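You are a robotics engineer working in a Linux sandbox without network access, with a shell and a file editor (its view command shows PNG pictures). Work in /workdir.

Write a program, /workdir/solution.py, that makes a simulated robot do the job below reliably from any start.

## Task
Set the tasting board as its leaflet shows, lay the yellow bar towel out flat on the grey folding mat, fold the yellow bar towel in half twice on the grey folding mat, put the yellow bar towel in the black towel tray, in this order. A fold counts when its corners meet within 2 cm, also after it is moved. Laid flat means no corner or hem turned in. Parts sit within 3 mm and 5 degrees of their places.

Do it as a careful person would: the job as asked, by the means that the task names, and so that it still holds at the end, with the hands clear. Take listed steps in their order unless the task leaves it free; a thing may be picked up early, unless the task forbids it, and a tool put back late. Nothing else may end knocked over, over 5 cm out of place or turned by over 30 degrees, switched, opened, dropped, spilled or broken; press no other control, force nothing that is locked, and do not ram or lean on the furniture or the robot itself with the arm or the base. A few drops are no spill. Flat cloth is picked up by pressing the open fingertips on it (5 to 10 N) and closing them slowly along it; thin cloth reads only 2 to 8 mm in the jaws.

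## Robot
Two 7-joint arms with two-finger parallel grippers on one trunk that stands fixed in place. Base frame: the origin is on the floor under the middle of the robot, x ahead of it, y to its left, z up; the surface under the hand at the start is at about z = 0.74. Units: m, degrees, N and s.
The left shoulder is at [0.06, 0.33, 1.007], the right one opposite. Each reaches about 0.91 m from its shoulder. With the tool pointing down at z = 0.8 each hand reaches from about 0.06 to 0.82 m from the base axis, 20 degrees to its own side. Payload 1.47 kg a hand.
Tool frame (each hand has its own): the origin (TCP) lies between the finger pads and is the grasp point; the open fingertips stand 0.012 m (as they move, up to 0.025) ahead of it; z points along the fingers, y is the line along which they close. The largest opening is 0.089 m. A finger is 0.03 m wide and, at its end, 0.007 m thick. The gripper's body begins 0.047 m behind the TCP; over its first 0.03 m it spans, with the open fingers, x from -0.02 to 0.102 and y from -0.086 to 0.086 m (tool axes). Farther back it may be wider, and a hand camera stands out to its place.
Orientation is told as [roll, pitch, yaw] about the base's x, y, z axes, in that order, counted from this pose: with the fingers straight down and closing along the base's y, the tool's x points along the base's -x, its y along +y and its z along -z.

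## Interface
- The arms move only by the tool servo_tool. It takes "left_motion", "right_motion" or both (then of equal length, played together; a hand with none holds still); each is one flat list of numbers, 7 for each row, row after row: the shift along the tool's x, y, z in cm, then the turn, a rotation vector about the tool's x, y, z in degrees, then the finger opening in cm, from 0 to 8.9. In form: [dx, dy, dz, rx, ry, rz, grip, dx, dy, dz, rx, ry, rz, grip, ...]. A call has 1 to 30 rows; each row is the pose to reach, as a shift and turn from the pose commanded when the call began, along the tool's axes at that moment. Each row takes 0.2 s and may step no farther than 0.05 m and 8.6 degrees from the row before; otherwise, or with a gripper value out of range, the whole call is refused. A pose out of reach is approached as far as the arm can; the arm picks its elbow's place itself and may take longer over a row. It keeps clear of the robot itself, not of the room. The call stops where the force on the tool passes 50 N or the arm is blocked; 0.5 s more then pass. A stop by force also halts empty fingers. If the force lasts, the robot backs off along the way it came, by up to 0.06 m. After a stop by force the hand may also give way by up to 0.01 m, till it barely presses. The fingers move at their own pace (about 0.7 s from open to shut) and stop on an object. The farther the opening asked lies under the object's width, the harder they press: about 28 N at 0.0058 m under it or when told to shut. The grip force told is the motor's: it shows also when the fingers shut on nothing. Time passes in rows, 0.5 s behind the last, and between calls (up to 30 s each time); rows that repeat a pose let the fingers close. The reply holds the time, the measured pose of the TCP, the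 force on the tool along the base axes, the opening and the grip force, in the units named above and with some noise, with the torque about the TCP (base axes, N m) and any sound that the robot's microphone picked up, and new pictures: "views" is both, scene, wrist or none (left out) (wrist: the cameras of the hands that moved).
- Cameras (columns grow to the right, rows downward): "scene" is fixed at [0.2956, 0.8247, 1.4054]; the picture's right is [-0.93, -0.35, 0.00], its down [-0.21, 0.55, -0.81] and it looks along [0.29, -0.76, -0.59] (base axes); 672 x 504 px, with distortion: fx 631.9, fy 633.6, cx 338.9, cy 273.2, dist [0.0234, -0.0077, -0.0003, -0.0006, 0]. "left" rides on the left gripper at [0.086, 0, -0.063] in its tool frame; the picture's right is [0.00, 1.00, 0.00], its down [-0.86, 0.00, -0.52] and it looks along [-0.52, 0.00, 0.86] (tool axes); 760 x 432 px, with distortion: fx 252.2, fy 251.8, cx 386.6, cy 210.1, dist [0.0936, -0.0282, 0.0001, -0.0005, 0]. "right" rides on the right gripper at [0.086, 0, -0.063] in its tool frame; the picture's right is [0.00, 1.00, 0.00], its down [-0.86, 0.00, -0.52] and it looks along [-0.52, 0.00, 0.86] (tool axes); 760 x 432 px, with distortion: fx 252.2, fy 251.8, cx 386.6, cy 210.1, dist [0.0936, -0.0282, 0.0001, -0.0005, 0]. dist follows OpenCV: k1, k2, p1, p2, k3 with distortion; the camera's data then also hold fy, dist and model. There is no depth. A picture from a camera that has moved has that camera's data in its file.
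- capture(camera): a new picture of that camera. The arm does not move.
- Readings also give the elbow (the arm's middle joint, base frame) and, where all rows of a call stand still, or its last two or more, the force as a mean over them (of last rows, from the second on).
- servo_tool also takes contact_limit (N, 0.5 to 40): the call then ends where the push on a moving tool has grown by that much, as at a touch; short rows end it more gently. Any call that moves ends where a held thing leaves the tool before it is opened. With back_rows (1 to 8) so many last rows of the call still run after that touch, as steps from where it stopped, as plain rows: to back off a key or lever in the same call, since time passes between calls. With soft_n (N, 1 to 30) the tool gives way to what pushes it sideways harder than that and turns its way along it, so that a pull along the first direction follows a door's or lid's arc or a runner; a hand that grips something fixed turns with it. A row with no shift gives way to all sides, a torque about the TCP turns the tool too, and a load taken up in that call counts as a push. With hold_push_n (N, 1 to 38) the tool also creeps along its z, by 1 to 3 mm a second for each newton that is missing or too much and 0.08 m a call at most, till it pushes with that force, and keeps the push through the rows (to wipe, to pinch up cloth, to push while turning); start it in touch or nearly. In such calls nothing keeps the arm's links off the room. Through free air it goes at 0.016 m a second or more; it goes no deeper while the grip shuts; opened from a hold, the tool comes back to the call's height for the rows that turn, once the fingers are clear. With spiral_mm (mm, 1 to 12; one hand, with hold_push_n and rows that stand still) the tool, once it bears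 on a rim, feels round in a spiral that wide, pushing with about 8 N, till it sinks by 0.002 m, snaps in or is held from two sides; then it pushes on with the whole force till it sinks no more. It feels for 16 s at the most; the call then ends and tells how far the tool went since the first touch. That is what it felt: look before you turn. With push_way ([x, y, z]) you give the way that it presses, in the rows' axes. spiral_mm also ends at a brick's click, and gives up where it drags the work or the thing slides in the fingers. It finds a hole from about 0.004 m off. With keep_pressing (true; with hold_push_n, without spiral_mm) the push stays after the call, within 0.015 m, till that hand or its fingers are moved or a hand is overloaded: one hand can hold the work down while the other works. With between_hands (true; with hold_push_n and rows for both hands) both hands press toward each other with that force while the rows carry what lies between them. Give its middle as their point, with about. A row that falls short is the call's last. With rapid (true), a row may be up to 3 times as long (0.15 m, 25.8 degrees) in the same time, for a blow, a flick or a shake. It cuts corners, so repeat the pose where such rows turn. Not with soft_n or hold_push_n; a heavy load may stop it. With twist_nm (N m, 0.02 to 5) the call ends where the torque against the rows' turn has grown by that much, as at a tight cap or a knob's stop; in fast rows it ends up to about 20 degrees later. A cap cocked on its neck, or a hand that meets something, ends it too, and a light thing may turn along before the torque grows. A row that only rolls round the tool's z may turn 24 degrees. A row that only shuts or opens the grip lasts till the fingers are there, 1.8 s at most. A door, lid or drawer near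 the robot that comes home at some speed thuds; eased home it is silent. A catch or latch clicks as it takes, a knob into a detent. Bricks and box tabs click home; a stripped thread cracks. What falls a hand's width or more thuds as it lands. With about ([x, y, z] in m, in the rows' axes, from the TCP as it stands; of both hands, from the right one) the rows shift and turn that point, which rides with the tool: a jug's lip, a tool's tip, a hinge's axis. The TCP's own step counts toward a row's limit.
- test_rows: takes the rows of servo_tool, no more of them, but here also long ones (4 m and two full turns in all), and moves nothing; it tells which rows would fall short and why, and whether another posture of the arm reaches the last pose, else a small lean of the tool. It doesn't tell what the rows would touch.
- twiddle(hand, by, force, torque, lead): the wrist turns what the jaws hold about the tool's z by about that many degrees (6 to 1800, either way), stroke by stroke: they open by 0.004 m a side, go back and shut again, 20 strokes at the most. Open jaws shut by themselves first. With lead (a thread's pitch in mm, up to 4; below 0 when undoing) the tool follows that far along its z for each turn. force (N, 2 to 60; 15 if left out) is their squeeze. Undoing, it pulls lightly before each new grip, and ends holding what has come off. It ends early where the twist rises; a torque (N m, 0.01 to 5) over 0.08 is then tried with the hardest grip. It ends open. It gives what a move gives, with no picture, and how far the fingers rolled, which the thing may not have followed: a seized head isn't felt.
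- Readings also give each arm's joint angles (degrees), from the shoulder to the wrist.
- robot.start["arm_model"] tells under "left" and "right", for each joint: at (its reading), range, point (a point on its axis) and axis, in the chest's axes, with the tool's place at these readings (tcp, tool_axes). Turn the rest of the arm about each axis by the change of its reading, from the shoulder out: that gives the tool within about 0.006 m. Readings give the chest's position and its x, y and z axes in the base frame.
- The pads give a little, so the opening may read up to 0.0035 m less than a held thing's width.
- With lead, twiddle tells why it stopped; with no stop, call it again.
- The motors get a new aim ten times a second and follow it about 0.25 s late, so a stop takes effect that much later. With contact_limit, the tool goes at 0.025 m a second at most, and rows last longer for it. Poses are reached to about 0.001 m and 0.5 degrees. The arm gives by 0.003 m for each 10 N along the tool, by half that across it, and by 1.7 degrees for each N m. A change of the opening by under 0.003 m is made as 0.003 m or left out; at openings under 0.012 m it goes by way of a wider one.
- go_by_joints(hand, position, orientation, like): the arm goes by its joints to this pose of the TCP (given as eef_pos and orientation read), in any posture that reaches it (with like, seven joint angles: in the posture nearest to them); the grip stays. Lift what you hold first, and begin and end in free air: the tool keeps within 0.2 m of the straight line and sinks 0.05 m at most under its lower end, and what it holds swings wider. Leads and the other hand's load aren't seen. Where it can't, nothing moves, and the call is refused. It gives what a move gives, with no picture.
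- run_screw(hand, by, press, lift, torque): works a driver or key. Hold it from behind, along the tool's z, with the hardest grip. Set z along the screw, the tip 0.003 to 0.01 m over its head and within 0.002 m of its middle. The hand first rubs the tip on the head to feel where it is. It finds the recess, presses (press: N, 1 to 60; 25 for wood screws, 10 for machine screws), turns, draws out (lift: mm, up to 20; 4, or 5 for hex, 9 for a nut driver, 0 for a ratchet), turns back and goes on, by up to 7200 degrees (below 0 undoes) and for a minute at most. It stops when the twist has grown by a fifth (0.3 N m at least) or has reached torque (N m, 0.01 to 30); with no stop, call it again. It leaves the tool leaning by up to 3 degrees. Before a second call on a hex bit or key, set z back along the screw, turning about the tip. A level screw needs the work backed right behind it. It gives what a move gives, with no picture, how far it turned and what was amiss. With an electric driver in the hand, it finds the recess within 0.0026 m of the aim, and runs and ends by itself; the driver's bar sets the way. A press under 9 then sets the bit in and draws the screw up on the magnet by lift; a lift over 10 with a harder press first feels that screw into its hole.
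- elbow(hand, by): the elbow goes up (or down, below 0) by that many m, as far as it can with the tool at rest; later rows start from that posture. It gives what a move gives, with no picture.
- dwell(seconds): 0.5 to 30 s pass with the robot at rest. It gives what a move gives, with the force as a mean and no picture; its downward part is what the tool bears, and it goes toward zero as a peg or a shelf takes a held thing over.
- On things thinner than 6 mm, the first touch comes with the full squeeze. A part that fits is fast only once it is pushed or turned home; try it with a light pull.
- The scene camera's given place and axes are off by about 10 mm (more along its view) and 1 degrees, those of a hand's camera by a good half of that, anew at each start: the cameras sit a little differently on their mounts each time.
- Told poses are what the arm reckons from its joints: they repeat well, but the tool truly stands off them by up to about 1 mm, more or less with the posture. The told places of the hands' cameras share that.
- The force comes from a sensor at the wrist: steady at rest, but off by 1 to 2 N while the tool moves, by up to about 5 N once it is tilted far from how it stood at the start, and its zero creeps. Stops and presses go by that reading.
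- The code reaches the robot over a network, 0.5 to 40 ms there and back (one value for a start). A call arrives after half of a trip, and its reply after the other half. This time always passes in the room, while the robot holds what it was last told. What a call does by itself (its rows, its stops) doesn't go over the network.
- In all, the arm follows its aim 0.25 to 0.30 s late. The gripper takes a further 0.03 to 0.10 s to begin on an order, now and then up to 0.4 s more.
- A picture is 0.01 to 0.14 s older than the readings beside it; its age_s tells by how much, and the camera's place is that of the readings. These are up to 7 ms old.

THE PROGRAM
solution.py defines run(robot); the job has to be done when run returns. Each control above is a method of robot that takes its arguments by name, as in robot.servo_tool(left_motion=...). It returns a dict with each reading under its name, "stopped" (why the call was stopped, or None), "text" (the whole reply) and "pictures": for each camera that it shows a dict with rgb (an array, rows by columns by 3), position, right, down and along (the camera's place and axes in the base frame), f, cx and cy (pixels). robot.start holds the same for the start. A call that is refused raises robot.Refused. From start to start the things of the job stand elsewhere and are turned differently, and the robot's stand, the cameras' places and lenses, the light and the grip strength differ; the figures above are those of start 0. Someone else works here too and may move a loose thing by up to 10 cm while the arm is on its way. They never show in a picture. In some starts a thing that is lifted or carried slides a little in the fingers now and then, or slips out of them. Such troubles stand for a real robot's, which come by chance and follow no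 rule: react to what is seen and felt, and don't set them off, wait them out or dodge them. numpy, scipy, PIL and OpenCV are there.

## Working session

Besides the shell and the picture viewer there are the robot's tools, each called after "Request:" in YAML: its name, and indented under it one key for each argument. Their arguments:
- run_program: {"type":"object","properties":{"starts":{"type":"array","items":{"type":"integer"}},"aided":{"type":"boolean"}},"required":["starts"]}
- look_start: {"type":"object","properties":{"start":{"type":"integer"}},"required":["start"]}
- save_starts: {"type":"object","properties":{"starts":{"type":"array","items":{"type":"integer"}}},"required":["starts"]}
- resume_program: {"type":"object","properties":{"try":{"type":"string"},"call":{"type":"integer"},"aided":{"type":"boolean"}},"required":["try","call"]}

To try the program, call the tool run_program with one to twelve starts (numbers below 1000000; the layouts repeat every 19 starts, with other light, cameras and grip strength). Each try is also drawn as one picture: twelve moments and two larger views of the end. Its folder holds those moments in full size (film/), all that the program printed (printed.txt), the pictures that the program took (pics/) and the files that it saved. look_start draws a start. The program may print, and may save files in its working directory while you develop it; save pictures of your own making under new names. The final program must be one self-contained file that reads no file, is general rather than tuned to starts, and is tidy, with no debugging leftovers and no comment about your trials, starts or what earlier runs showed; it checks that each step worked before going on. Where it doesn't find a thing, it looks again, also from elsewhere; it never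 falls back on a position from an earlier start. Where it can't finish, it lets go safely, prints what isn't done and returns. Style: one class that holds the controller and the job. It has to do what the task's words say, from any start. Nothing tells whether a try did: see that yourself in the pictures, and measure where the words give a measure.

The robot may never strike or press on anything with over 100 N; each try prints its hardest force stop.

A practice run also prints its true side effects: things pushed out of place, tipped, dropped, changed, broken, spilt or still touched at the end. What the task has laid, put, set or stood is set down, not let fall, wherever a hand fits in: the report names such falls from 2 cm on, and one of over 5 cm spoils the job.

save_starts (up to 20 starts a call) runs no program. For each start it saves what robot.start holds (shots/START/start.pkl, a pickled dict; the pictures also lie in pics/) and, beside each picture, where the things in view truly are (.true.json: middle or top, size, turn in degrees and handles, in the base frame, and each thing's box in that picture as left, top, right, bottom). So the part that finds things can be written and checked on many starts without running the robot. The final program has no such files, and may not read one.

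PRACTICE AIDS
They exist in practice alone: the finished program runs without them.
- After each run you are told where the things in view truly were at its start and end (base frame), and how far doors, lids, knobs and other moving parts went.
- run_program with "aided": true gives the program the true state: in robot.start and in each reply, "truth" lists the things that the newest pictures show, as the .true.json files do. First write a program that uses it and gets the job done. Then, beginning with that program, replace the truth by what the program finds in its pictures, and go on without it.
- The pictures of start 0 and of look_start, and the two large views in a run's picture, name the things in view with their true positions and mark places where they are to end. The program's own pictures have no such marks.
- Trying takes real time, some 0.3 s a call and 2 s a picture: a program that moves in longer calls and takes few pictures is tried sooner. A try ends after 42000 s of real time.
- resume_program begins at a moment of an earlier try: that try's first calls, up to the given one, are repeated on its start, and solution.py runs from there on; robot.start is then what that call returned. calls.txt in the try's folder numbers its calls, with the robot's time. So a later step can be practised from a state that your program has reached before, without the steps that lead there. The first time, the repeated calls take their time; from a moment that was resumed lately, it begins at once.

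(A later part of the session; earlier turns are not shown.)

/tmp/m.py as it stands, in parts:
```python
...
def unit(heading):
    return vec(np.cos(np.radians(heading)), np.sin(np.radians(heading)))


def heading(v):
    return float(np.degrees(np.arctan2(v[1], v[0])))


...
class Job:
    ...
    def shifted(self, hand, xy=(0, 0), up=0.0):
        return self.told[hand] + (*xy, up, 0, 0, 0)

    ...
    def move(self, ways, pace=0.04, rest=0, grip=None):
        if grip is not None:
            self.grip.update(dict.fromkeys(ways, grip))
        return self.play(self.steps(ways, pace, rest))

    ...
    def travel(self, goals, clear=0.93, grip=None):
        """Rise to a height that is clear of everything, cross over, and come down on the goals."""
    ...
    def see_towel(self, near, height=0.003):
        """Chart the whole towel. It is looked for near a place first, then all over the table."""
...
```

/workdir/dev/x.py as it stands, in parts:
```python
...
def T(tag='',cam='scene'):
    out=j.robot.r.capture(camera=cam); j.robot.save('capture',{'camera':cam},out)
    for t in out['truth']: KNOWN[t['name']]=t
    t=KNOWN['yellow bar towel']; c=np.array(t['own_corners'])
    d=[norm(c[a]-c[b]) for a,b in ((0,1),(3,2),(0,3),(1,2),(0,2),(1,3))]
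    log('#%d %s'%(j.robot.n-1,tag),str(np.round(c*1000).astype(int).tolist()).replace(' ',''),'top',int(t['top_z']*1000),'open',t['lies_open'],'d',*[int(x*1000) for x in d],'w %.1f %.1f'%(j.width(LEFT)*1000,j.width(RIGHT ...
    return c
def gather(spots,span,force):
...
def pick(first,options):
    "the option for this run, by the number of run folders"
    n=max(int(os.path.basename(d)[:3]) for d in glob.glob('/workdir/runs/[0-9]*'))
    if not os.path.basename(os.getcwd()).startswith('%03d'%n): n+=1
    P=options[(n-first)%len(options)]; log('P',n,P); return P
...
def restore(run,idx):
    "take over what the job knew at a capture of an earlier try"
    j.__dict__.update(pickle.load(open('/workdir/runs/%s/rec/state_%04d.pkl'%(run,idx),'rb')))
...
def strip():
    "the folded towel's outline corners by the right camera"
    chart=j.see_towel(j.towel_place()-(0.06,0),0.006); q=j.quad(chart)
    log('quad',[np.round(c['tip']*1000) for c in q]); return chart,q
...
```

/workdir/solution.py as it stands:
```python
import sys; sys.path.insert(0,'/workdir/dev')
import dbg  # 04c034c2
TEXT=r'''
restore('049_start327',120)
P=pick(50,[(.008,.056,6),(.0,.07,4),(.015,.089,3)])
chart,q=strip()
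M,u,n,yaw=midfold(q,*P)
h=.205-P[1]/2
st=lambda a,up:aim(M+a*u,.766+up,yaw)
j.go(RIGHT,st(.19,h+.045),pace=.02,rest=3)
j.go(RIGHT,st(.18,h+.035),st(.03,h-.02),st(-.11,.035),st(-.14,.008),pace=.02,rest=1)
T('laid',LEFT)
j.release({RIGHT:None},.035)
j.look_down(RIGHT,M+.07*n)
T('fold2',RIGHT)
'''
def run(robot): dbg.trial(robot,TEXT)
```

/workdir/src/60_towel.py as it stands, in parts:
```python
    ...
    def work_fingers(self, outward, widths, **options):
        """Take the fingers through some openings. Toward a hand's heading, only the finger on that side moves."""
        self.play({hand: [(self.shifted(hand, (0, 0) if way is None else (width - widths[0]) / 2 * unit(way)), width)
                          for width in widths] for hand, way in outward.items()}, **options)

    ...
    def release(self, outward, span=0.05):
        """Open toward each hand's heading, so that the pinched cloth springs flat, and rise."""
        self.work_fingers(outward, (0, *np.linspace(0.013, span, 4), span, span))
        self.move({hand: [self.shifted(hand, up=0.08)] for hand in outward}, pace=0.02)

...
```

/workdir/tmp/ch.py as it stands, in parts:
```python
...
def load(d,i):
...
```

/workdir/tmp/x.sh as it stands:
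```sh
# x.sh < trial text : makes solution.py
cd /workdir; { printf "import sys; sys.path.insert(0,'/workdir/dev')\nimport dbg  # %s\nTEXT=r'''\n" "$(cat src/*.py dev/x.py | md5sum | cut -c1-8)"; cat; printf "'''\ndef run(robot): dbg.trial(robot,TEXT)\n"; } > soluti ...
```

Request:
resume_program:
  try: "049_start327"
  call: 120
  aided: true

```text
start 327: the program ran to its end; ended at 305 s after 20 calls; force stops 0; side effects: none; picture: runs/050_start327/film.png
truly, at the start (base frame, m): tasting board middle [0.545, 0.254, 0.752], turned -91.0 degrees; orange tasting cup middle [0.428, 0.137, 0.766], turned 104.0 degrees; orange name sign middle [0.337, 0.277, 0.78], turned -70.0 degrees; green tasting cup middle [0.415, 0.376, 0.766], turned -69.0 degrees; green name sign middle [0.43, 0.064, 0.78], turned -18.0 degrees; purple tasting cup middle [0.448, 0.215, 0.766], turned 86.0 degrees; purple name sign middle [0.389, 0.293, 0.78], turned 67.0 degrees; cocoa shaker middle [0.351, 0.099, 0.769], turned -8.0 degrees; yellow bar towel middle [0.739, -0.107, 0.744], its own corners [[0.697, 0.081, 0.741], [0.761, -0.061, 0.743], [0.754, -0.193, 0.744], [0.694, 0.014, 0.742]], 44% lying open; grey folding mat top [0.47, -0.2, 0.74], turned 90.0 degrees; black towel tray inside top [0.72, 0.255, 0.744], turned 90.0 degrees; black towel tray middle [0.72, 0.255, 0.752], turned -90.0 degrees
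truly, at the end (base frame, m): tasting board middle [0.545, 0.254, 0.752], turned -91.0 degrees; orange tasting cup middle [0.428, 0.137, 0.766], turned 104.0 degrees; orange name sign middle [0.337, 0.277, 0.78], turned -70.0 degrees; green tasting cup middle [0.415, 0.376, 0.766], turned -69.0 degrees; green name sign middle [0.43, 0.064, 0.78], turned -18.0 degrees; purple tasting cup middle [0.448, 0.215, 0.766], turned 86.0 degrees; purple name sign middle [0.389, 0.293, 0.78], turned 67.0 degrees; cocoa shaker middle [0.351, 0.099, 0.769], turned -8.0 degrees; yellow bar towel middle [0.39, -0.265, 0.747], its own corners [[0.397, -0.146, 0.741], [0.401, -0.204, 0.741], [0.428, -0.149, 0.746], [0.418, -0.156, 0.741]], 28% lying open; grey folding mat top [0.47, -0.2, 0.74], turned 90.0 degrees; black towel tray inside top [0.72, 0.255, 0.744], turned 90.0 degrees
```

```bash
cd /workdir; cat tmp/pics.py; cut -c1-170 runs/050_start327/log.txt; ls runs/050_start327/rec | grep capture
```

```text
import sys,glob,pickle,cv2,numpy as np
# pics.py out cols scale crop|- dir:idx,idx ...
out,cols,sc,crop=sys.argv[1],int(sys.argv[2]),float(sys.argv[3]),sys.argv[4]; ims=[]
for a in sys.argv[5:]:
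    d,ix=a.split(':')
    for i in ix.split(','):
        n,kw,o=pickle.load(open(glob.glob('/workdir/runs/%s/rec/%04d*'%(d,int(i)))[0],'rb')); im=o['pictures'][kw['camera']]['rgb'][:,:,::-1]
        if crop!='-': c=list(map(int,crop.split(','))); im=im[c[1]:c[3],c[0]:c[2]]
        im=cv2.resize(im,None,fx=sc,fy=sc,interpolation=cv2.INTER_CUBIC if sc>1 else cv2.INTER_AREA); cv2.putText(im,d.split('t')[-1]+' #'+i,(4,16),0,.5,(0,0,255),1); ims.append(im)
H=max(i.shape[0] for i in ims);W=max(i.shape[1] for i in ims); o=np.zeros(((len(ims)+cols-1)//cols*H,cols*W,3),np.uint8)
for k,i in enumerate(ims): o[k//cols*H:k//cols*H+i.shape[0],k%cols*W:k%cols*W+i.shape[1]]=i
cv2.imwrite(out,o)
P 50 (0.008, 0.056, 6)
#2 look right [[474,-416,744],[478,-413,753],[476,-7,752],[477,-5,742]] top 758 open 0.51 d 10 10 411 406 409 408
quad [array([349.,   7.]), array([480.,  -6.]), array([ 482., -415.]), array([ 347., -409.])]
  t280 gather [4.3]
#8 pinched [[452,-402,744],[456,-398,753],[455,-25,752],[456,-23,741]] top 774 open 0.46 d 10 11 379 373 377 375 w 55.5 4.3
#10 tent [[444,-367,744],[449,-362,753],[449,-61,752],[450,-59,742]] top 842 open 0.37 d 11 10 308 301 306 303 w 55.5 4.3
#12 hang [[404,-205,769],[412,-235,778],[424,-151,799],[422,-166,793]] top 1002 open 0.11 d 32 16 49 87 64 71 w 55.5 4.3
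#15 laid [[398,-144,741],[402,-202,741],[425,-149,748],[416,-157,741]] top 776 open 0.27 d 58 13 22 58 28 47 w 55.5 4.3
#19 look right [[397,-146,741],[401,-204,741],[428,-149,746],[418,-156,741]] top 778 open 0.28 d 58 13 23 61 31 50
#20 fold2 [[397,-146,741],[401,-204,741],[428,-149,746],[418,-156,741]] top 778 open 0.28 d 58 13 23 61 31 50 w 88.3 88.7
0002_capture.pkl
0008_capture.pkl
0010_capture.pkl
0012_capture.pkl
0015_capture.pkl
0019_capture.pkl
0020_capture.pkl
```

```bash
cd /workdir; python tmp/pics.py tmp/a.png 3 1.1 160,0,620,400 050_start327:2,8,10,12,15,20
```

```text
(no output)
```

View /workdir/tmp/a.png

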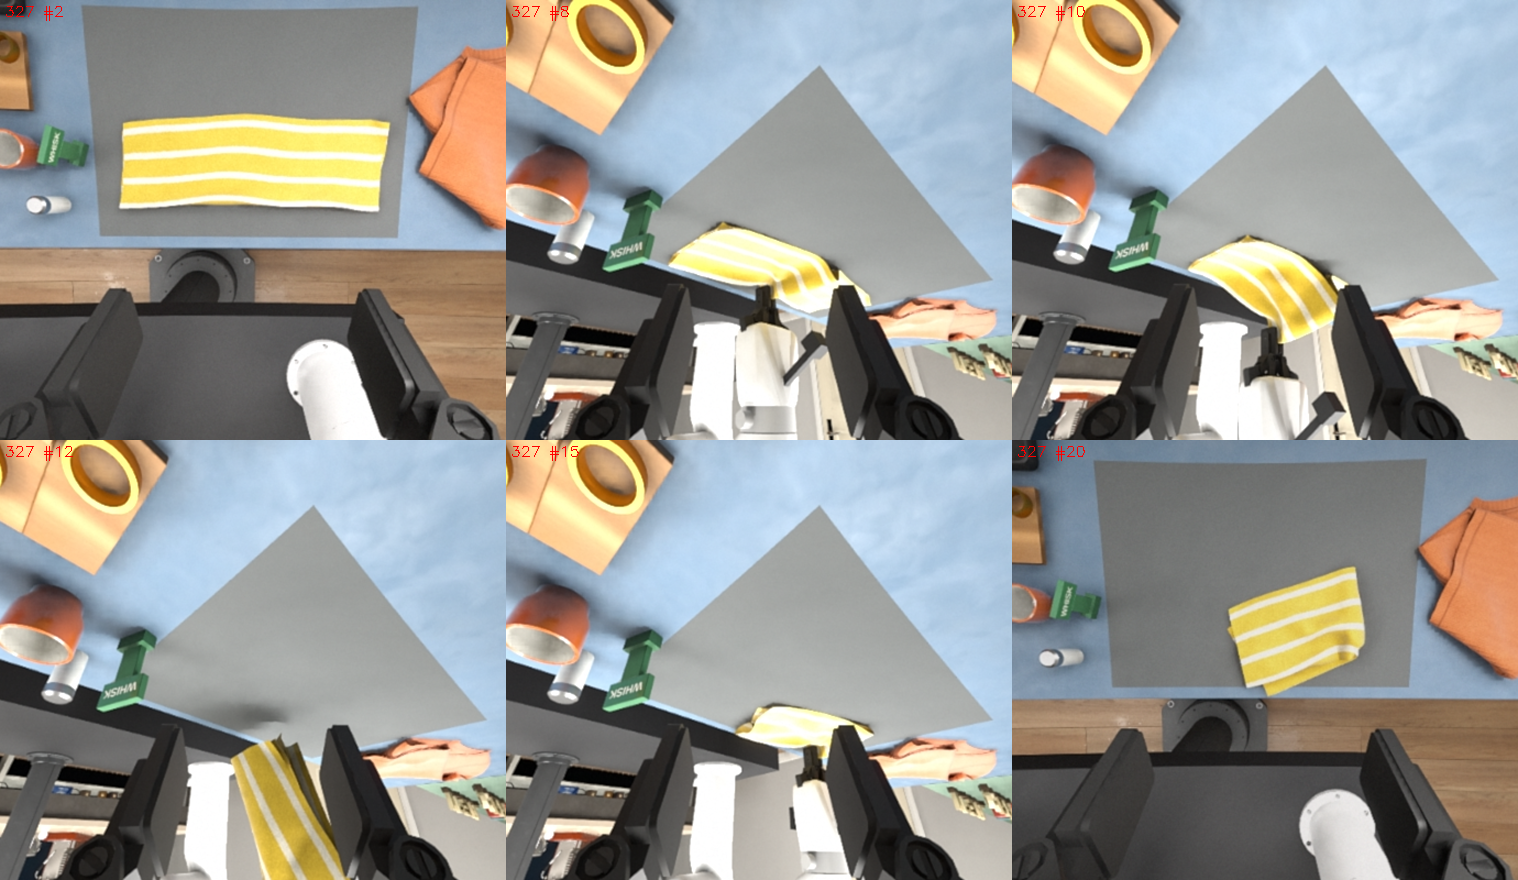

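```bash
cd /workdir; python - <<'E'
import pickle,numpy as np
n,k,s=pickle.load(open('runs/049_start327/rec/0000_start.pkl','rb'))
m=s['arm_model']['left']; print(m.keys() if isinstance(m,dict) else m)
A=np.array(m['tool_axes']); t=np.array(m['tcp'])
for jn in m['joints']: print(np.round(A@(np.array(jn['point'])-t),3),np.round(A@np.array(jn['axis']),2),jn['range'],jn['at'])
E
grep -n "FINGERTIP" src/10_things.py; python tmp/pics.py tmp/a.png 2 2.2 250,200,580,432 050_start327:10,12
```

```text
dict_keys(['at', 'range', 'point', 'axis', 'slides', 'tcp', 'tool_axes'])
17:FINGERTIP = (0, 0.02, 0.03, 0.04, 0.05, 0.07, OPEN), (0.0245, 0.0255, 0.0254, 0.0246, 0.0233, 0.019, 0.0125)Traceback (most recent call last):
  File "<stdin>", line 5, in <module>
KeyError: 'joints'
```

View /workdir/runs/050_start327/film.png

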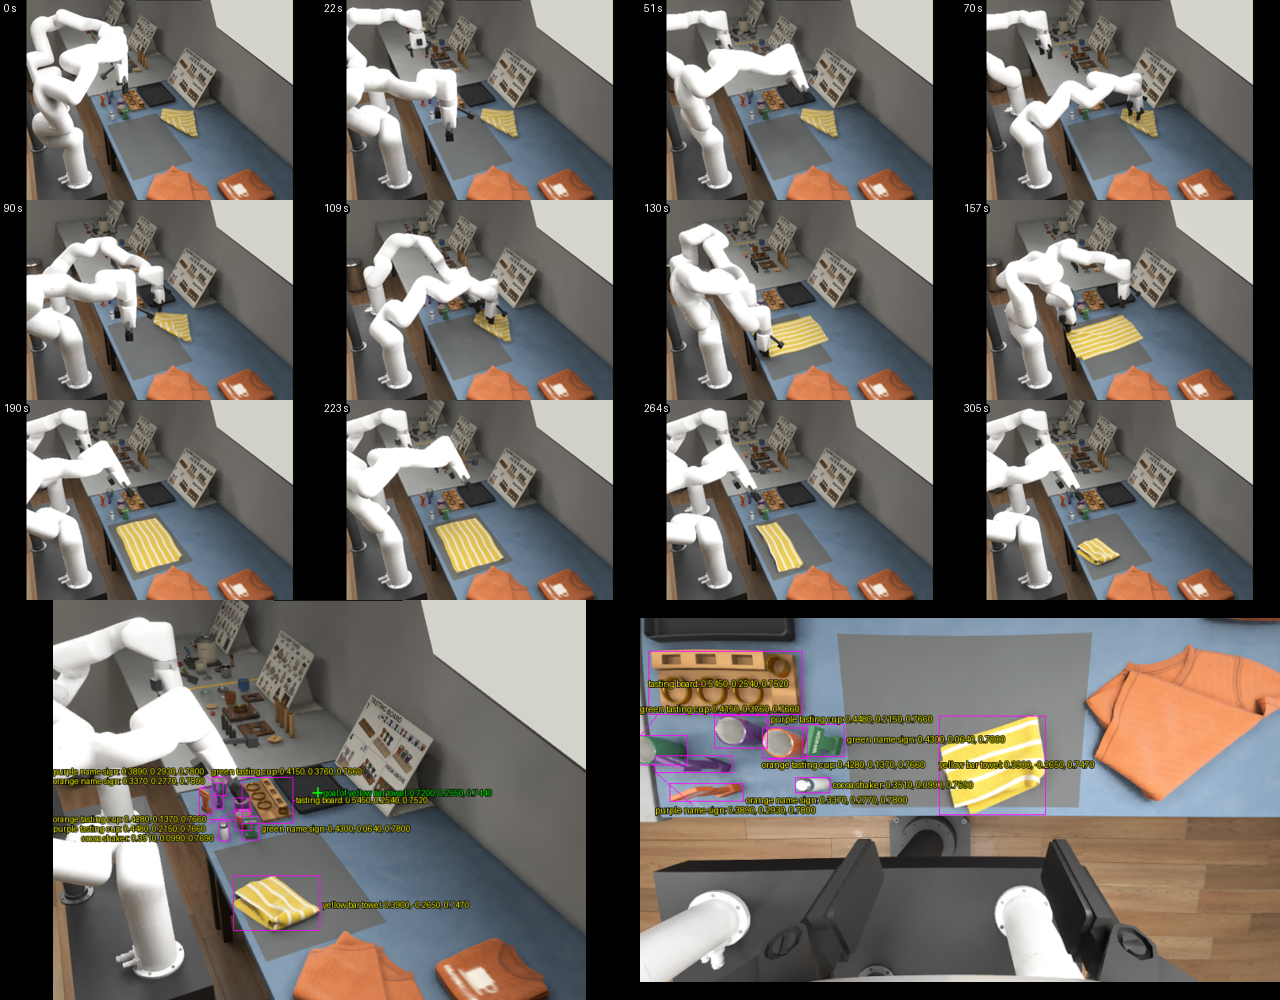

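```bash
cd /workdir; cat tmp/ch.py | head -30; python tmp/ch.py tmp/a.png 3 050_start327:2:0.008 049_start324:130:0.008 049_start326:122:0.008 049_start337:121:0.008 049_start340:127:0.008 049_start341:131:0.008
```

```text
"ch.py out cols dir:idx,idx[:height] ... : charts of recorded views, with the state at that time"
import sys,glob,pickle,cv2,numpy as np
np.set_printoptions(precision=3,suppress=True,linewidth=220)
exec(''.join(open(f).read() for f in sorted(glob.glob('/workdir/src/*.py'))))
Job.note=lambda s,*a:print('  ',*a)
def load(d,i):
    n,kw,o=pickle.load(open(glob.glob('/workdir/runs/%s/rec/%04d*'%(d,int(i)))[0],'rb'))
    j=Job.__new__(Job); j.__dict__.update(pickle.load(open('/workdir/runs/%s/rec/state_%04d.pkl'%(d,int(i)),'rb')))
    k=int(i)
    while True:
        r=pickle.load(open(glob.glob('/workdir/runs/%s/rec/%04d*'%(d,k))[0],'rb'))[2]; k-=1
        if 'right_eef_pos' in r: break
    j.reading=r; t=[t for t in o.get('truth') or [] if 'towel' in t['name'] and 'own_corners' in t]
    return j,j.view(o['pictures'][kw['camera']],kw['camera']),(np.array(t[0]['own_corners']) if t else None)
def draw(j,v,ch,h=.003,tr=None,marks=(),S=2):
    im=j.level(v,v['image'],TOWEL_AREA,h,CELL/S)[:,:,::-1].astype(np.uint8).copy()
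    P=lambda p:tuple(int(x) for x in ((np.array(p[:2])-np.array(TOWEL_AREA)[:,0])/CELL*S)[::-1])
    st=cv2.cvtColor(cv2.resize((ch['stripe']*150+ch['cloth']*100).astype(np.uint8),im.shape[1::-1]),cv2.COLOR_GRAY2BGR)
    for p in ch['rim']: cv2.circle(im,P(p),0,(0,0,255))
    for p in ([] if tr is None else tr): cv2.circle(im,P(p),3,(255,0,0),-1)
    for p in marks: cv2.circle(im,P(p),7,(0,160,0),1)
    c=P(ch['middle']); R=130*S
    return np.hstack([cv2.getRectSubPix(i,(2*R,2*R),c)[::-1,::-1] for i in (im,st)])
def sheet(ims,cols,out):
    H=max(i.shape[0] for i in ims);W=max(i.shape[1] for i in ims); o=np.zeros(((len(ims)+cols-1)//cols*H,cols*W,3),np.uint8)
    for k,i in enumerate(ims): o[k//cols*H:k//cols*H+i.shape[0],k%cols*W:k%cols*W+i.shape[1]]=i
    cv2.imwrite(out,o)
if __name__=='__main__':
    ims=[]
    for a in sys.argv[3:]:
```

View /workdir/tmp/a.png

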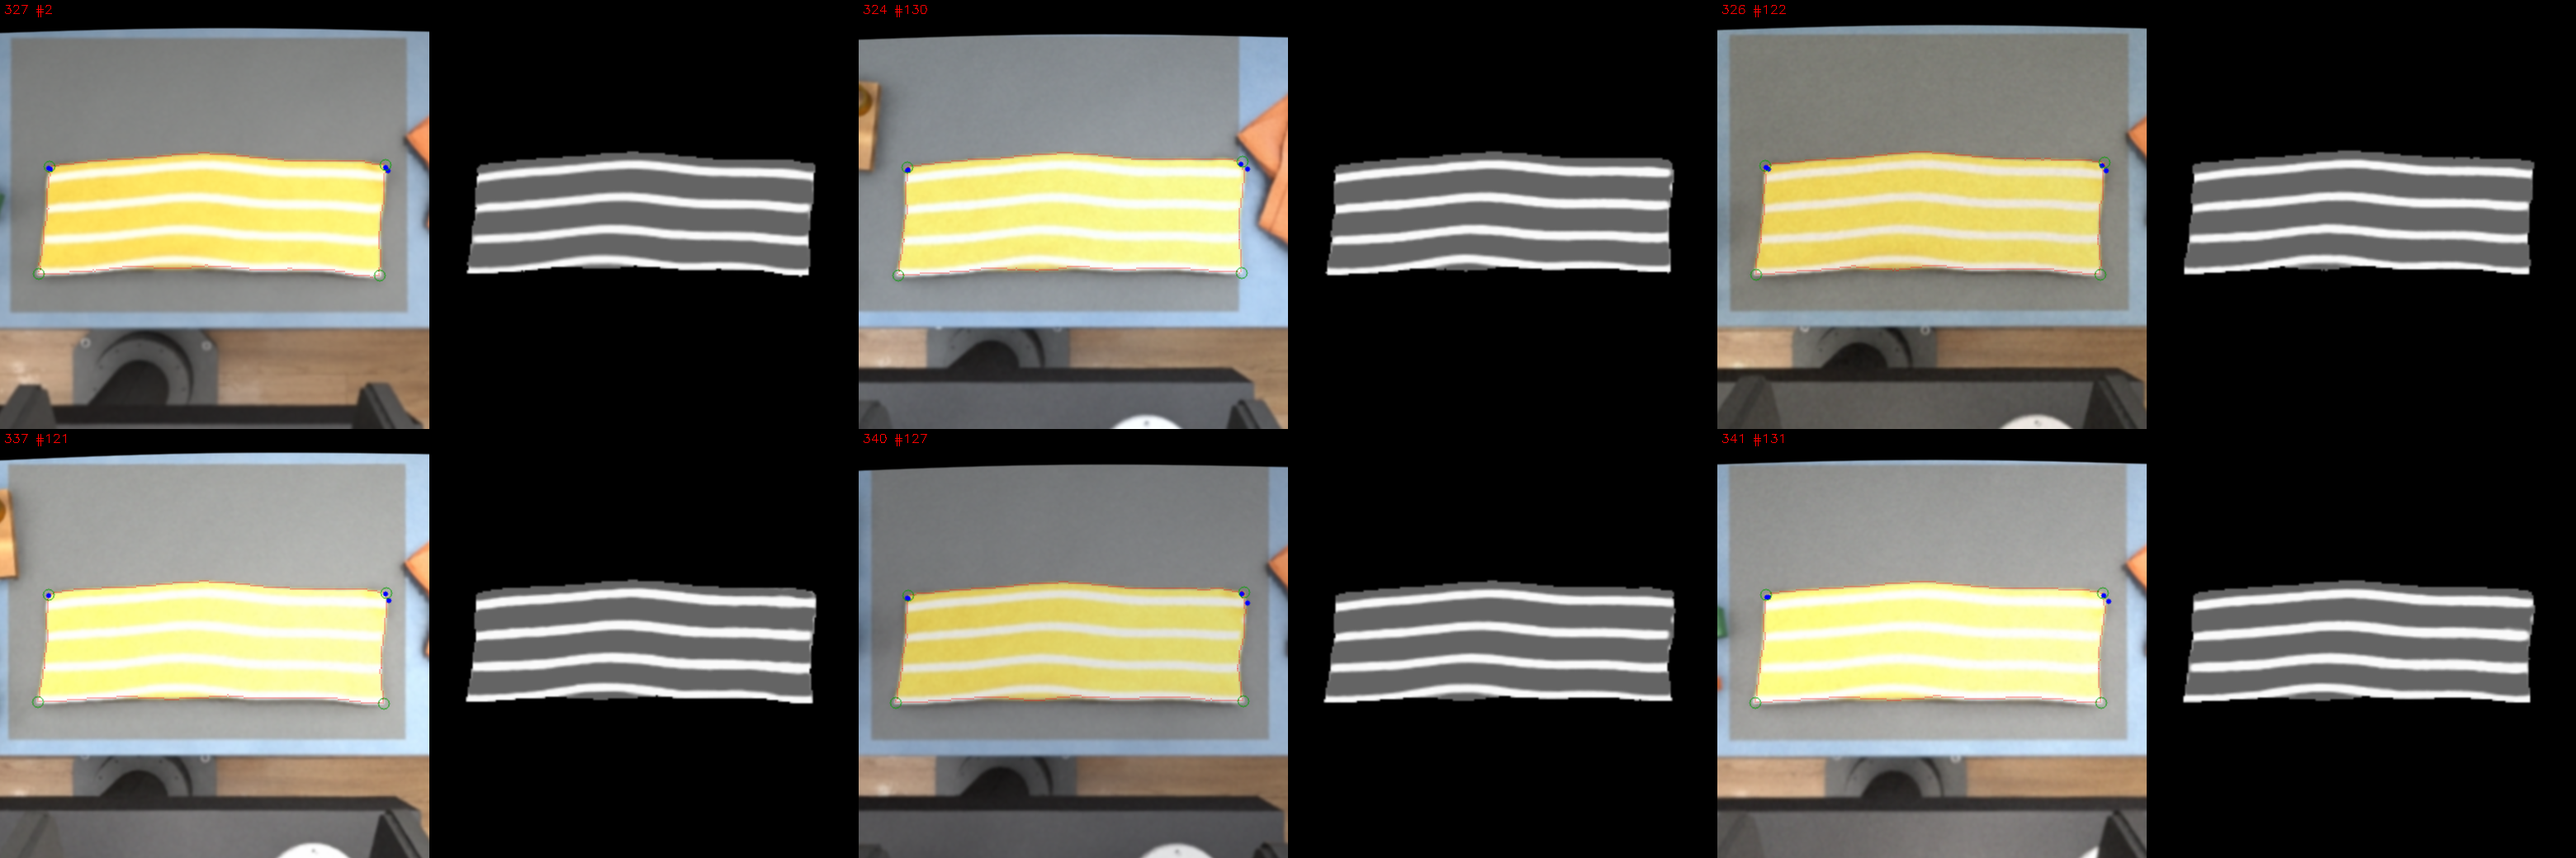

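```bash
cd /workdir; cat >> dev/x.py <<'E'
def twofold(q,inset=.008,span=.056,force=6,tent=.07,far=.112,low=.035,w2=.06,out=6,lean=0,endup=.008,dy=0.):
    way=heading(q[0]['tip']-q[3]['tip']); u=unit(way); n=unit(way-90)
    M=(q[0]['tip']+q[3]['tip'])/2; H=(q[1]['tip']+q[2]['tip'])/2
    N=M+inset*n; F=M+far*n+((H-M)@u+dy)*u
    yaw={LEFT:way-90,RIGHT:way-270}
    j.travel({LEFT:aim(N,.86,yaw[LEFT]),RIGHT:REST[RIGHT]},grip=span)
    j.gather({LEFT:(N,yaw[LEFT])},span,force)
    j.go(LEFT,aim(N,.773+tent,yaw[LEFT],out*n),pace=.015,rest=1)
    j.travel({RIGHT:aim(F+.04*n,.9,yaw[RIGHT],-out*n)},grip=w2)
    T('tent',RIGHT)
    z=TABLE+low+.024
    j.go(RIGHT,aim(F,.87,yaw[RIGHT],-out*n),aim(F,z,yaw[RIGHT],-out*n),pace=.015,rest=1)
    T('over',RIGHT)
    j.work_fingers({RIGHT:None},(w2,*np.linspace(w2,.013,5),0,0,0))
    T('ridge',RIGHT)
    h=.205-span/2
    y0=j.mat[1,3]+.15; gap=far-inset; x=j.mat[0,3]-.03
    def st(hand,a,up,le=0):
        s=SIDE[hand]; return aim((x-s*gap/2,y0+a),.766+up,90*s-90,(s*out,le))
    j.move({k:[j.shifted(k,up=.02+.03*(k==RIGHT)),st(k,-.1,h+.03),st(k,0,h+.04)] for k in HANDS},pace=.02,rest=3)
    T('hang')
    j.move({k:[st(k,-.01,h+.025),st(k,-.14,h-.03,lean/2),st(k,-.25,.035,lean),st(k,-.28,endup,lean)] for k in HANDS},pace=.02,rest=1)
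    T('laid')
    j.release(dict.fromkeys(HANDS),.035)
    chart=j.see_towel(vec(x,y0-.17),.01)
    T('fold2',RIGHT)
    return chart
E
sh tmp/x.sh <<'E'
restore('049_start327',120)
chart,q=strip()
twofold(q)
E
```

```text
(no output)
```

Request:
resume_program:
  try: "049_start327"
  call: 120
  aided: true

```text
start 327: the program ran to its end; ended at 337 s after 30 calls; force stops 0; side effects: none; picture: runs/051_start327/film.png
truly, at the start (base frame, m): tasting board middle [0.545, 0.254, 0.752], turned -91.0 degrees; orange tasting cup middle [0.428, 0.137, 0.766], turned 104.0 degrees; orange name sign middle [0.337, 0.277, 0.78], turned -70.0 degrees; green tasting cup middle [0.415, 0.376, 0.766], turned -69.0 degrees; green name sign middle [0.43, 0.064, 0.78], turned -18.0 degrees; purple tasting cup middle [0.448, 0.215, 0.766], turned 86.0 degrees; purple name sign middle [0.389, 0.293, 0.78], turned 67.0 degrees; cocoa shaker middle [0.351, 0.099, 0.769], turned -8.0 degrees; yellow bar towel middle [0.739, -0.107, 0.744], its own corners [[0.697, 0.081, 0.741], [0.761, -0.061, 0.743], [0.754, -0.193, 0.744], [0.694, 0.014, 0.742]], 44% lying open; grey folding mat top [0.47, -0.2, 0.74], turned 90.0 degrees; black towel tray inside top [0.72, 0.255, 0.744], turned 90.0 degrees; black towel tray middle [0.72, 0.255, 0.752], turned -90.0 degrees
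truly, at the end (base frame, m): tasting board middle [0.545, 0.254, 0.752], turned -91.0 degrees; orange tasting cup middle [0.428, 0.137, 0.766], turned 104.0 degrees; orange name sign middle [0.337, 0.277, 0.78], turned -70.0 degrees; green tasting cup middle [0.415, 0.376, 0.766], turned -69.0 degrees; green name sign middle [0.43, 0.064, 0.78], turned -18.0 degrees; purple tasting cup middle [0.448, 0.215, 0.766], turned 86.0 degrees; purple name sign middle [0.389, 0.293, 0.78], turned 67.0 degrees; cocoa shaker middle [0.351, 0.099, 0.769], turned -8.0 degrees; yellow bar towel middle [0.447, -0.266, 0.753], its own corners [[0.511, -0.179, 0.741], [0.483, -0.247, 0.741], [0.505, -0.16, 0.748], [0.494, -0.152, 0.741]], 25% lying open; grey folding mat top [0.47, -0.2, 0.74], turned 90.0 degrees; black towel tray inside top [0.72, 0.255, 0.744], turned 90.0 degrees
```

```bash
cd /workdir; cat > tmp/l.sh <<'E'
# l.sh [n]: the newest n logs, short
cd /workdir; for d in $(ls -d runs/[0-9]* | tail -${1:-1}); do echo "== $d"; grep -v "${X:-look}" $d/log.txt | cut -c1-${W:-200} | sed 's/open [0-9.]* //; s/top //'; done
E
sh tmp/l.sh
```

```text
== runs/051_start327
quad [array([349.,   7.]), array([479.,  -5.]), array([ 481., -415.]), array([ 346., -408.])]
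  t283 gather [4.3]
#11 tent [[449,-362,744],[454,-357,753],[444,-59,752],[446,-57,741]] 845 d 11 11 305 298 303 300 w 4.3 59.5
#13 over [[449,-362,744],[454,-357,753],[444,-59,752],[446,-57,741]] 845 d 11 11 305 298 303 300 w 4.3 59.5
#15 ridge [[451,-357,744],[455,-352,753],[445,-61,752],[446,-59,742]] 845 d 11 10 298 291 296 293 w 4.3 12.4
#17 hang [[512,-49,793],[501,-74,815],[503,-7,799],[487,-34,781]] 997 d 35 36 31 68 43 54 w 4.3 12.1
#19 laid [[511,-181,741],[482,-248,741],[505,-162,746],[494,-155,741]] 791 d 73 13 31 89 20 93 w 4.3 12.1
#21 !! ['left hand out of reach, approached as far as the arm can: row 2 (row 2: the arm is stretched; short by 0.01 m and 0.0 degrees)']
#22 !! ['left hand out of reach, approached as far as the arm can: row 1 (row 1: the arm would meet the other arm; short by 0.004 m and 0.0 degrees)']
#30 fold2 [[511,-179,741],[483,-247,741],[505,-160,748],[494,-152,741]] 785 d 73 15 31 90 21 95 w 88.7 88.7
```

```bash
cd /workdir; python tmp/pics.py tmp/a.png 3 1.3 160,100,620,432 051_start327:11,13,15,17,19,30
```

```text
(no output)
```

View /workdir/tmp/a.png

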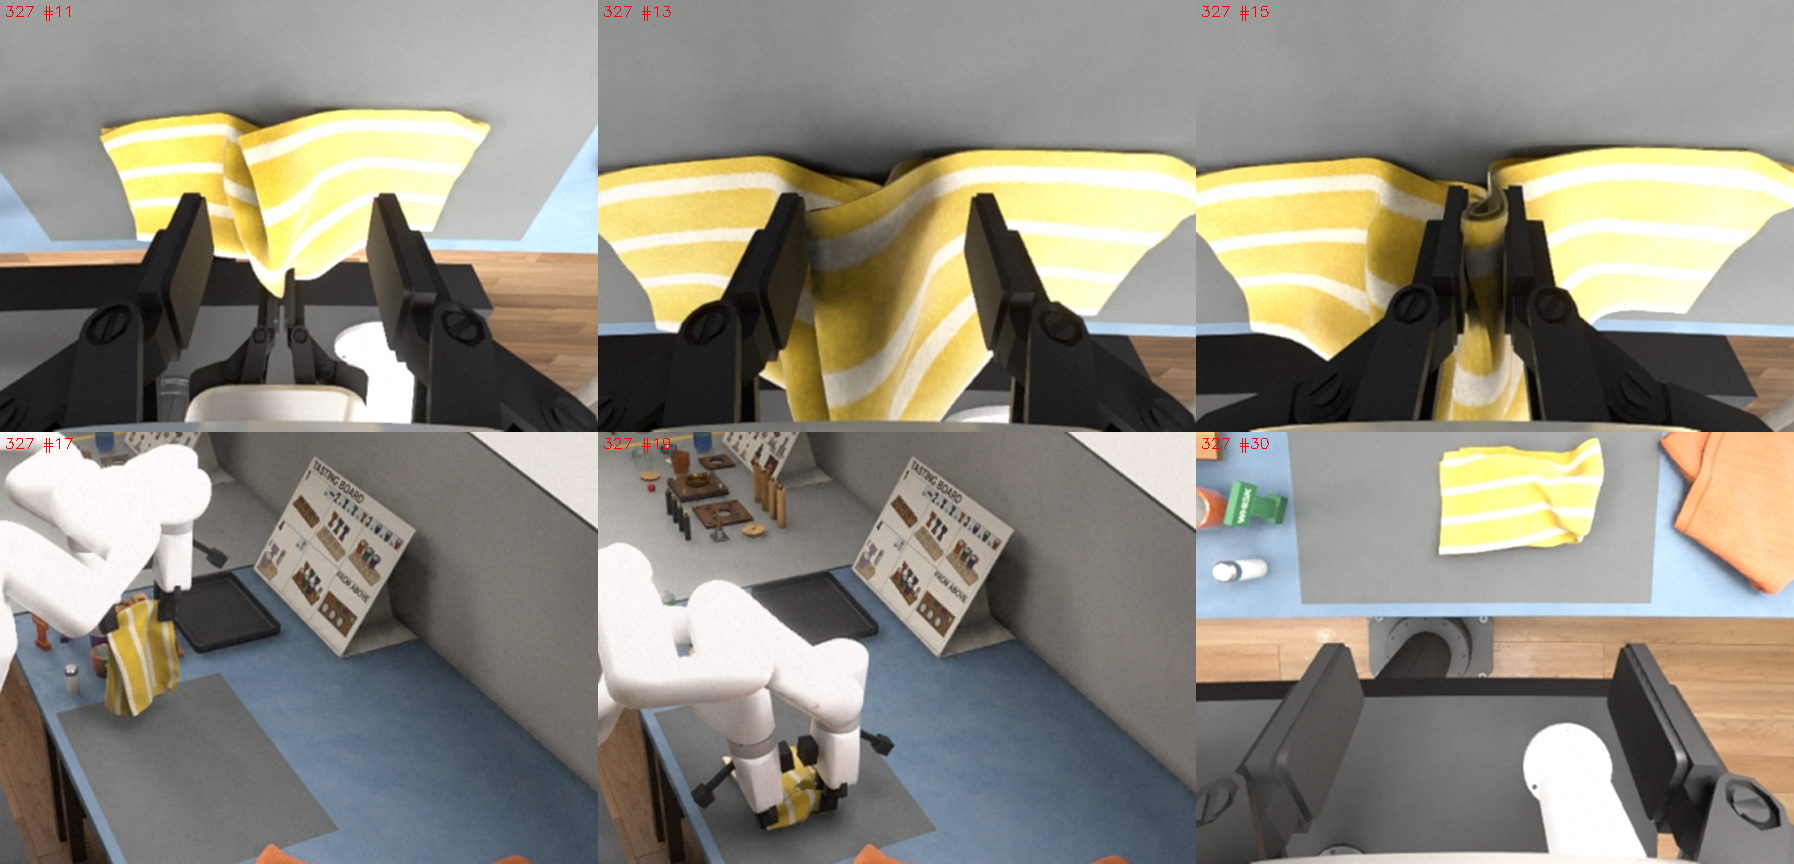

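```bash
cd /workdir; sed -i 's/y0=j.mat\[1,3\]+.15; gap/y0=j.mat[1,3]+.2; gap/; s/^    j.release(dict.fromkeys(HANDS),.035)$/    j.release(dict.fromkeys(HANDS),.035); j.move({k:[j.shifted(k,(-.04*SIDE[k],.05*SIDE[k]),.05)] for k in HANDS})/' dev/x.py; sh tmp/x.sh <<'E'
restore('049_start327',120)
P=pick(52,[dict(tent=0.,low=.012,w2=.06),dict(tent=.02,low=.015,w2=.07),dict(tent=0.,low=.012,w2=.07,span=.075)])
chart,q=strip()
twofold(q,**P)
E
```

```text
(no output)
```

Request:
resume_program:
  try: "049_start327"
  call: 120
  aided: true

```text
start 327: the program ran to its end; ended at 323 s after 26 calls; force stops 0; side effects: none; picture: runs/052_start327/film.png
truly, at the start (base frame, m): tasting board middle [0.545, 0.254, 0.752], turned -91.0 degrees; orange tasting cup middle [0.428, 0.137, 0.766], turned 104.0 degrees; orange name sign middle [0.337, 0.277, 0.78], turned -70.0 degrees; green tasting cup middle [0.415, 0.376, 0.766], turned -69.0 degrees; green name sign middle [0.43, 0.064, 0.78], turned -18.0 degrees; purple tasting cup middle [0.448, 0.215, 0.766], turned 86.0 degrees; purple name sign middle [0.389, 0.293, 0.78], turned 67.0 degrees; cocoa shaker middle [0.351, 0.099, 0.769], turned -8.0 degrees; yellow bar towel middle [0.739, -0.107, 0.744], its own corners [[0.697, 0.081, 0.741], [0.761, -0.061, 0.743], [0.754, -0.193, 0.744], [0.694, 0.014, 0.742]], 44% lying open; grey folding mat top [0.47, -0.2, 0.74], turned 90.0 degrees; black towel tray inside top [0.72, 0.255, 0.744], turned 90.0 degrees; black towel tray middle [0.72, 0.255, 0.752], turned -90.0 degrees
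truly, at the end (base frame, m): tasting board middle [0.545, 0.254, 0.752], turned -91.0 degrees; orange tasting cup middle [0.428, 0.137, 0.766], turned 104.0 degrees; orange name sign middle [0.337, 0.277, 0.78], turned -70.0 degrees; green tasting cup middle [0.415, 0.376, 0.766], turned -69.0 degrees; green name sign middle [0.43, 0.064, 0.78], turned -18.0 degrees; purple tasting cup middle [0.448, 0.215, 0.766], turned 86.0 degrees; purple name sign middle [0.389, 0.293, 0.78], turned 67.0 degrees; cocoa shaker middle [0.351, 0.099, 0.769], turned -8.0 degrees; yellow bar towel middle [0.456, -0.13, 0.76], its own corners [[0.505, -0.065, 0.741], [0.521, -0.093, 0.743], [0.499, -0.056, 0.746], [0.48, -0.059, 0.741]], 19% lying open; grey folding mat top [0.47, -0.2, 0.74], turned 90.0 degrees; black towel tray inside top [0.72, 0.255, 0.744], turned 90.0 degrees
```

Request:
resume_program:
  try: "049_start327"
  call: 120
  aided: true

```text
start 327: the program ran to its end; ended at 327 s after 26 calls; force stops 0; side effects: none; picture: runs/053_start327/film.png
truly, at the start (base frame, m): tasting board middle [0.545, 0.254, 0.752], turned -91.0 degrees; orange tasting cup middle [0.428, 0.137, 0.766], turned 104.0 degrees; orange name sign middle [0.337, 0.277, 0.78], turned -70.0 degrees; green tasting cup middle [0.415, 0.376, 0.766], turned -69.0 degrees; green name sign middle [0.43, 0.064, 0.78], turned -18.0 degrees; purple tasting cup middle [0.448, 0.215, 0.766], turned 86.0 degrees; purple name sign middle [0.389, 0.293, 0.78], turned 67.0 degrees; cocoa shaker middle [0.351, 0.099, 0.769], turned -8.0 degrees; yellow bar towel middle [0.739, -0.107, 0.744], its own corners [[0.697, 0.081, 0.741], [0.761, -0.061, 0.743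], [0.754, -0.193, 0.744], [0.694, 0.014, 0.742]], 44% lying open; grey folding mat top [0.47, -0.2, 0.74], turned 90.0 degrees; black towel tray inside top [0.72, 0.255, 0.744], turned 90.0 degrees; black towel tray middle [0.72, 0.255, 0.752], turned -90.0 degrees
truly, at the end (base frame, m): tasting board middle [0.545, 0.254, 0.752], turned -91.0 degrees; orange tasting cup middle [0.428, 0.137, 0.766], turned 104.0 degrees; orange name sign middle [0.337, 0.277, 0.78], turned -70.0 degrees; green tasting cup middle [0.415, 0.376, 0.766], turned -69.0 degrees; green name sign middle [0.43, 0.064, 0.78], turned -18.0 degrees; purple tasting cup middle [0.448, 0.215, 0.766], turned 86.0 degrees; purple name sign middle [0.389, 0.293, 0.78], turned 67.0 degrees; cocoa shaker middle [0.351, 0.099, 0.769], turned -8.0 degrees; yellow bar towel middle [0.466, -0.115, 0.755], its own corners [[0.503, -0.076, 0.741], [0.492, -0.128, 0.741], [0.487, -0.069, 0.741], [0.49, -0.079, 0.742]], 22% lying open; grey folding mat top [0.47, -0.2, 0.74], turned 90.0 degrees; black towel tray inside top [0.72, 0.255, 0.744], turned 90.0 degrees
```

```bash
cd /workdir; sh tmp/l.sh 2;  python tmp/pics.py tmp/a.png 4 1.0 160,100,620,432 052_start327:11,13,15,17 053_start327:11,13,15,17
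```

```text
== runs/052_start327
P 52 {'tent': 0.0, 'low': 0.012, 'w2': 0.06}
quad [array([349.,   7.]), array([479.,  -5.]), array([ 482., -414.]), array([ 346., -408.])]
  t284 gather [4.3]
#11 tent [[447,-402,744],[451,-398,753],[454,-25,752],[454,-23,741]] 778 d 10 11 379 373 377 375 w 4.3 59.5
#13 over [[447,-402,744],[451,-398,753],[454,-25,752],[454,-23,741]] 778 d 10 11 379 373 377 375 w 4.3 59.5
#15 ridge [[479,-383,744],[483,-377,753],[472,-40,751],[472,-37,741]] 779 d 11 10 346 337 343 340 w 4.3 4.0
#16 !! ['left hand out of reach, approached as far as the arm can: row 9 (row 9: the arm would meet the other arm; short by 0.011 m and 0.0 degrees)']
#17 hang [[520,-233,744],[522,-223,751],[490,-70,751],[490,-66,741]] 899 d 12 10 169 156 165 160 w 4.3 4.0
#18 !! ['left hand out of reach, approached as far as the arm can: row 17 (row 17: the arm would meet the other arm; short by 0.01 m and 0.0 degrees)']
#19 laid [[495,-64,741],[510,-101,741],[486,-52,741],[473,-56,741]] 921 d 39 13 23 54 15 58 w 4.3 4.0
#26 fold2 [[505,-65,741],[521,-93,743],[499,-56,746],[480,-59,741]] 821 d 32 19 25 43 11 53 w 88.7 88.7
== runs/053_start327
P 53 {'tent': 0.02, 'low': 0.015, 'w2': 0.07}
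quad [array([349.,   7.]), array([479.,  -5.]), array([ 481., -415.]), array([ 346., -408.])]
  t282 gather [4.3]
#11 tent [[450,-396,744],[454,-392,753],[456,-34,752],[457,-31,741]] 796 d 10 11 365 358 362 361 w 4.3 69.8
#13 over [[450,-396,744],[454,-392,753],[456,-34,752],[457,-31,741]] 796 d 10 11 365 358 362 361 w 4.3 69.8
#15 ridge [[464,-382,744],[468,-377,753],[470,-56,752],[471,-55,741]] 796 d 11 11 327 321 326 322 w 4.3 4.3
#16 !! ['left hand out of reach, approached as far as the arm can: row 18 (row 18: the arm would meet the other arm; short by 0.013 m and 0.0 degrees)']
#17 hang [[508,-8,779],[510,-25,787],[501,5,796],[498,-1,791]] 992 d 18 8 17 32 22 27 w 4.3 4.3
#18 !! ['left hand out of reach, approached as far as the arm can: row 7 (row 7: the arm would meet the other arm; short by 0.004 m and 0.0 degrees)']
#19 laid [[508,-78,741],[501,-119,743],[496,-74,748],[496,-81,746]] 947 d 41 7 13 45 14 38 w 4.3 4.3
#26 fold2 [[503,-76,741],[492,-128,741],[487,-69,741],[490,-79,742]] 788 d 53 10 13 59 17 49 w 88.7 88.7
```

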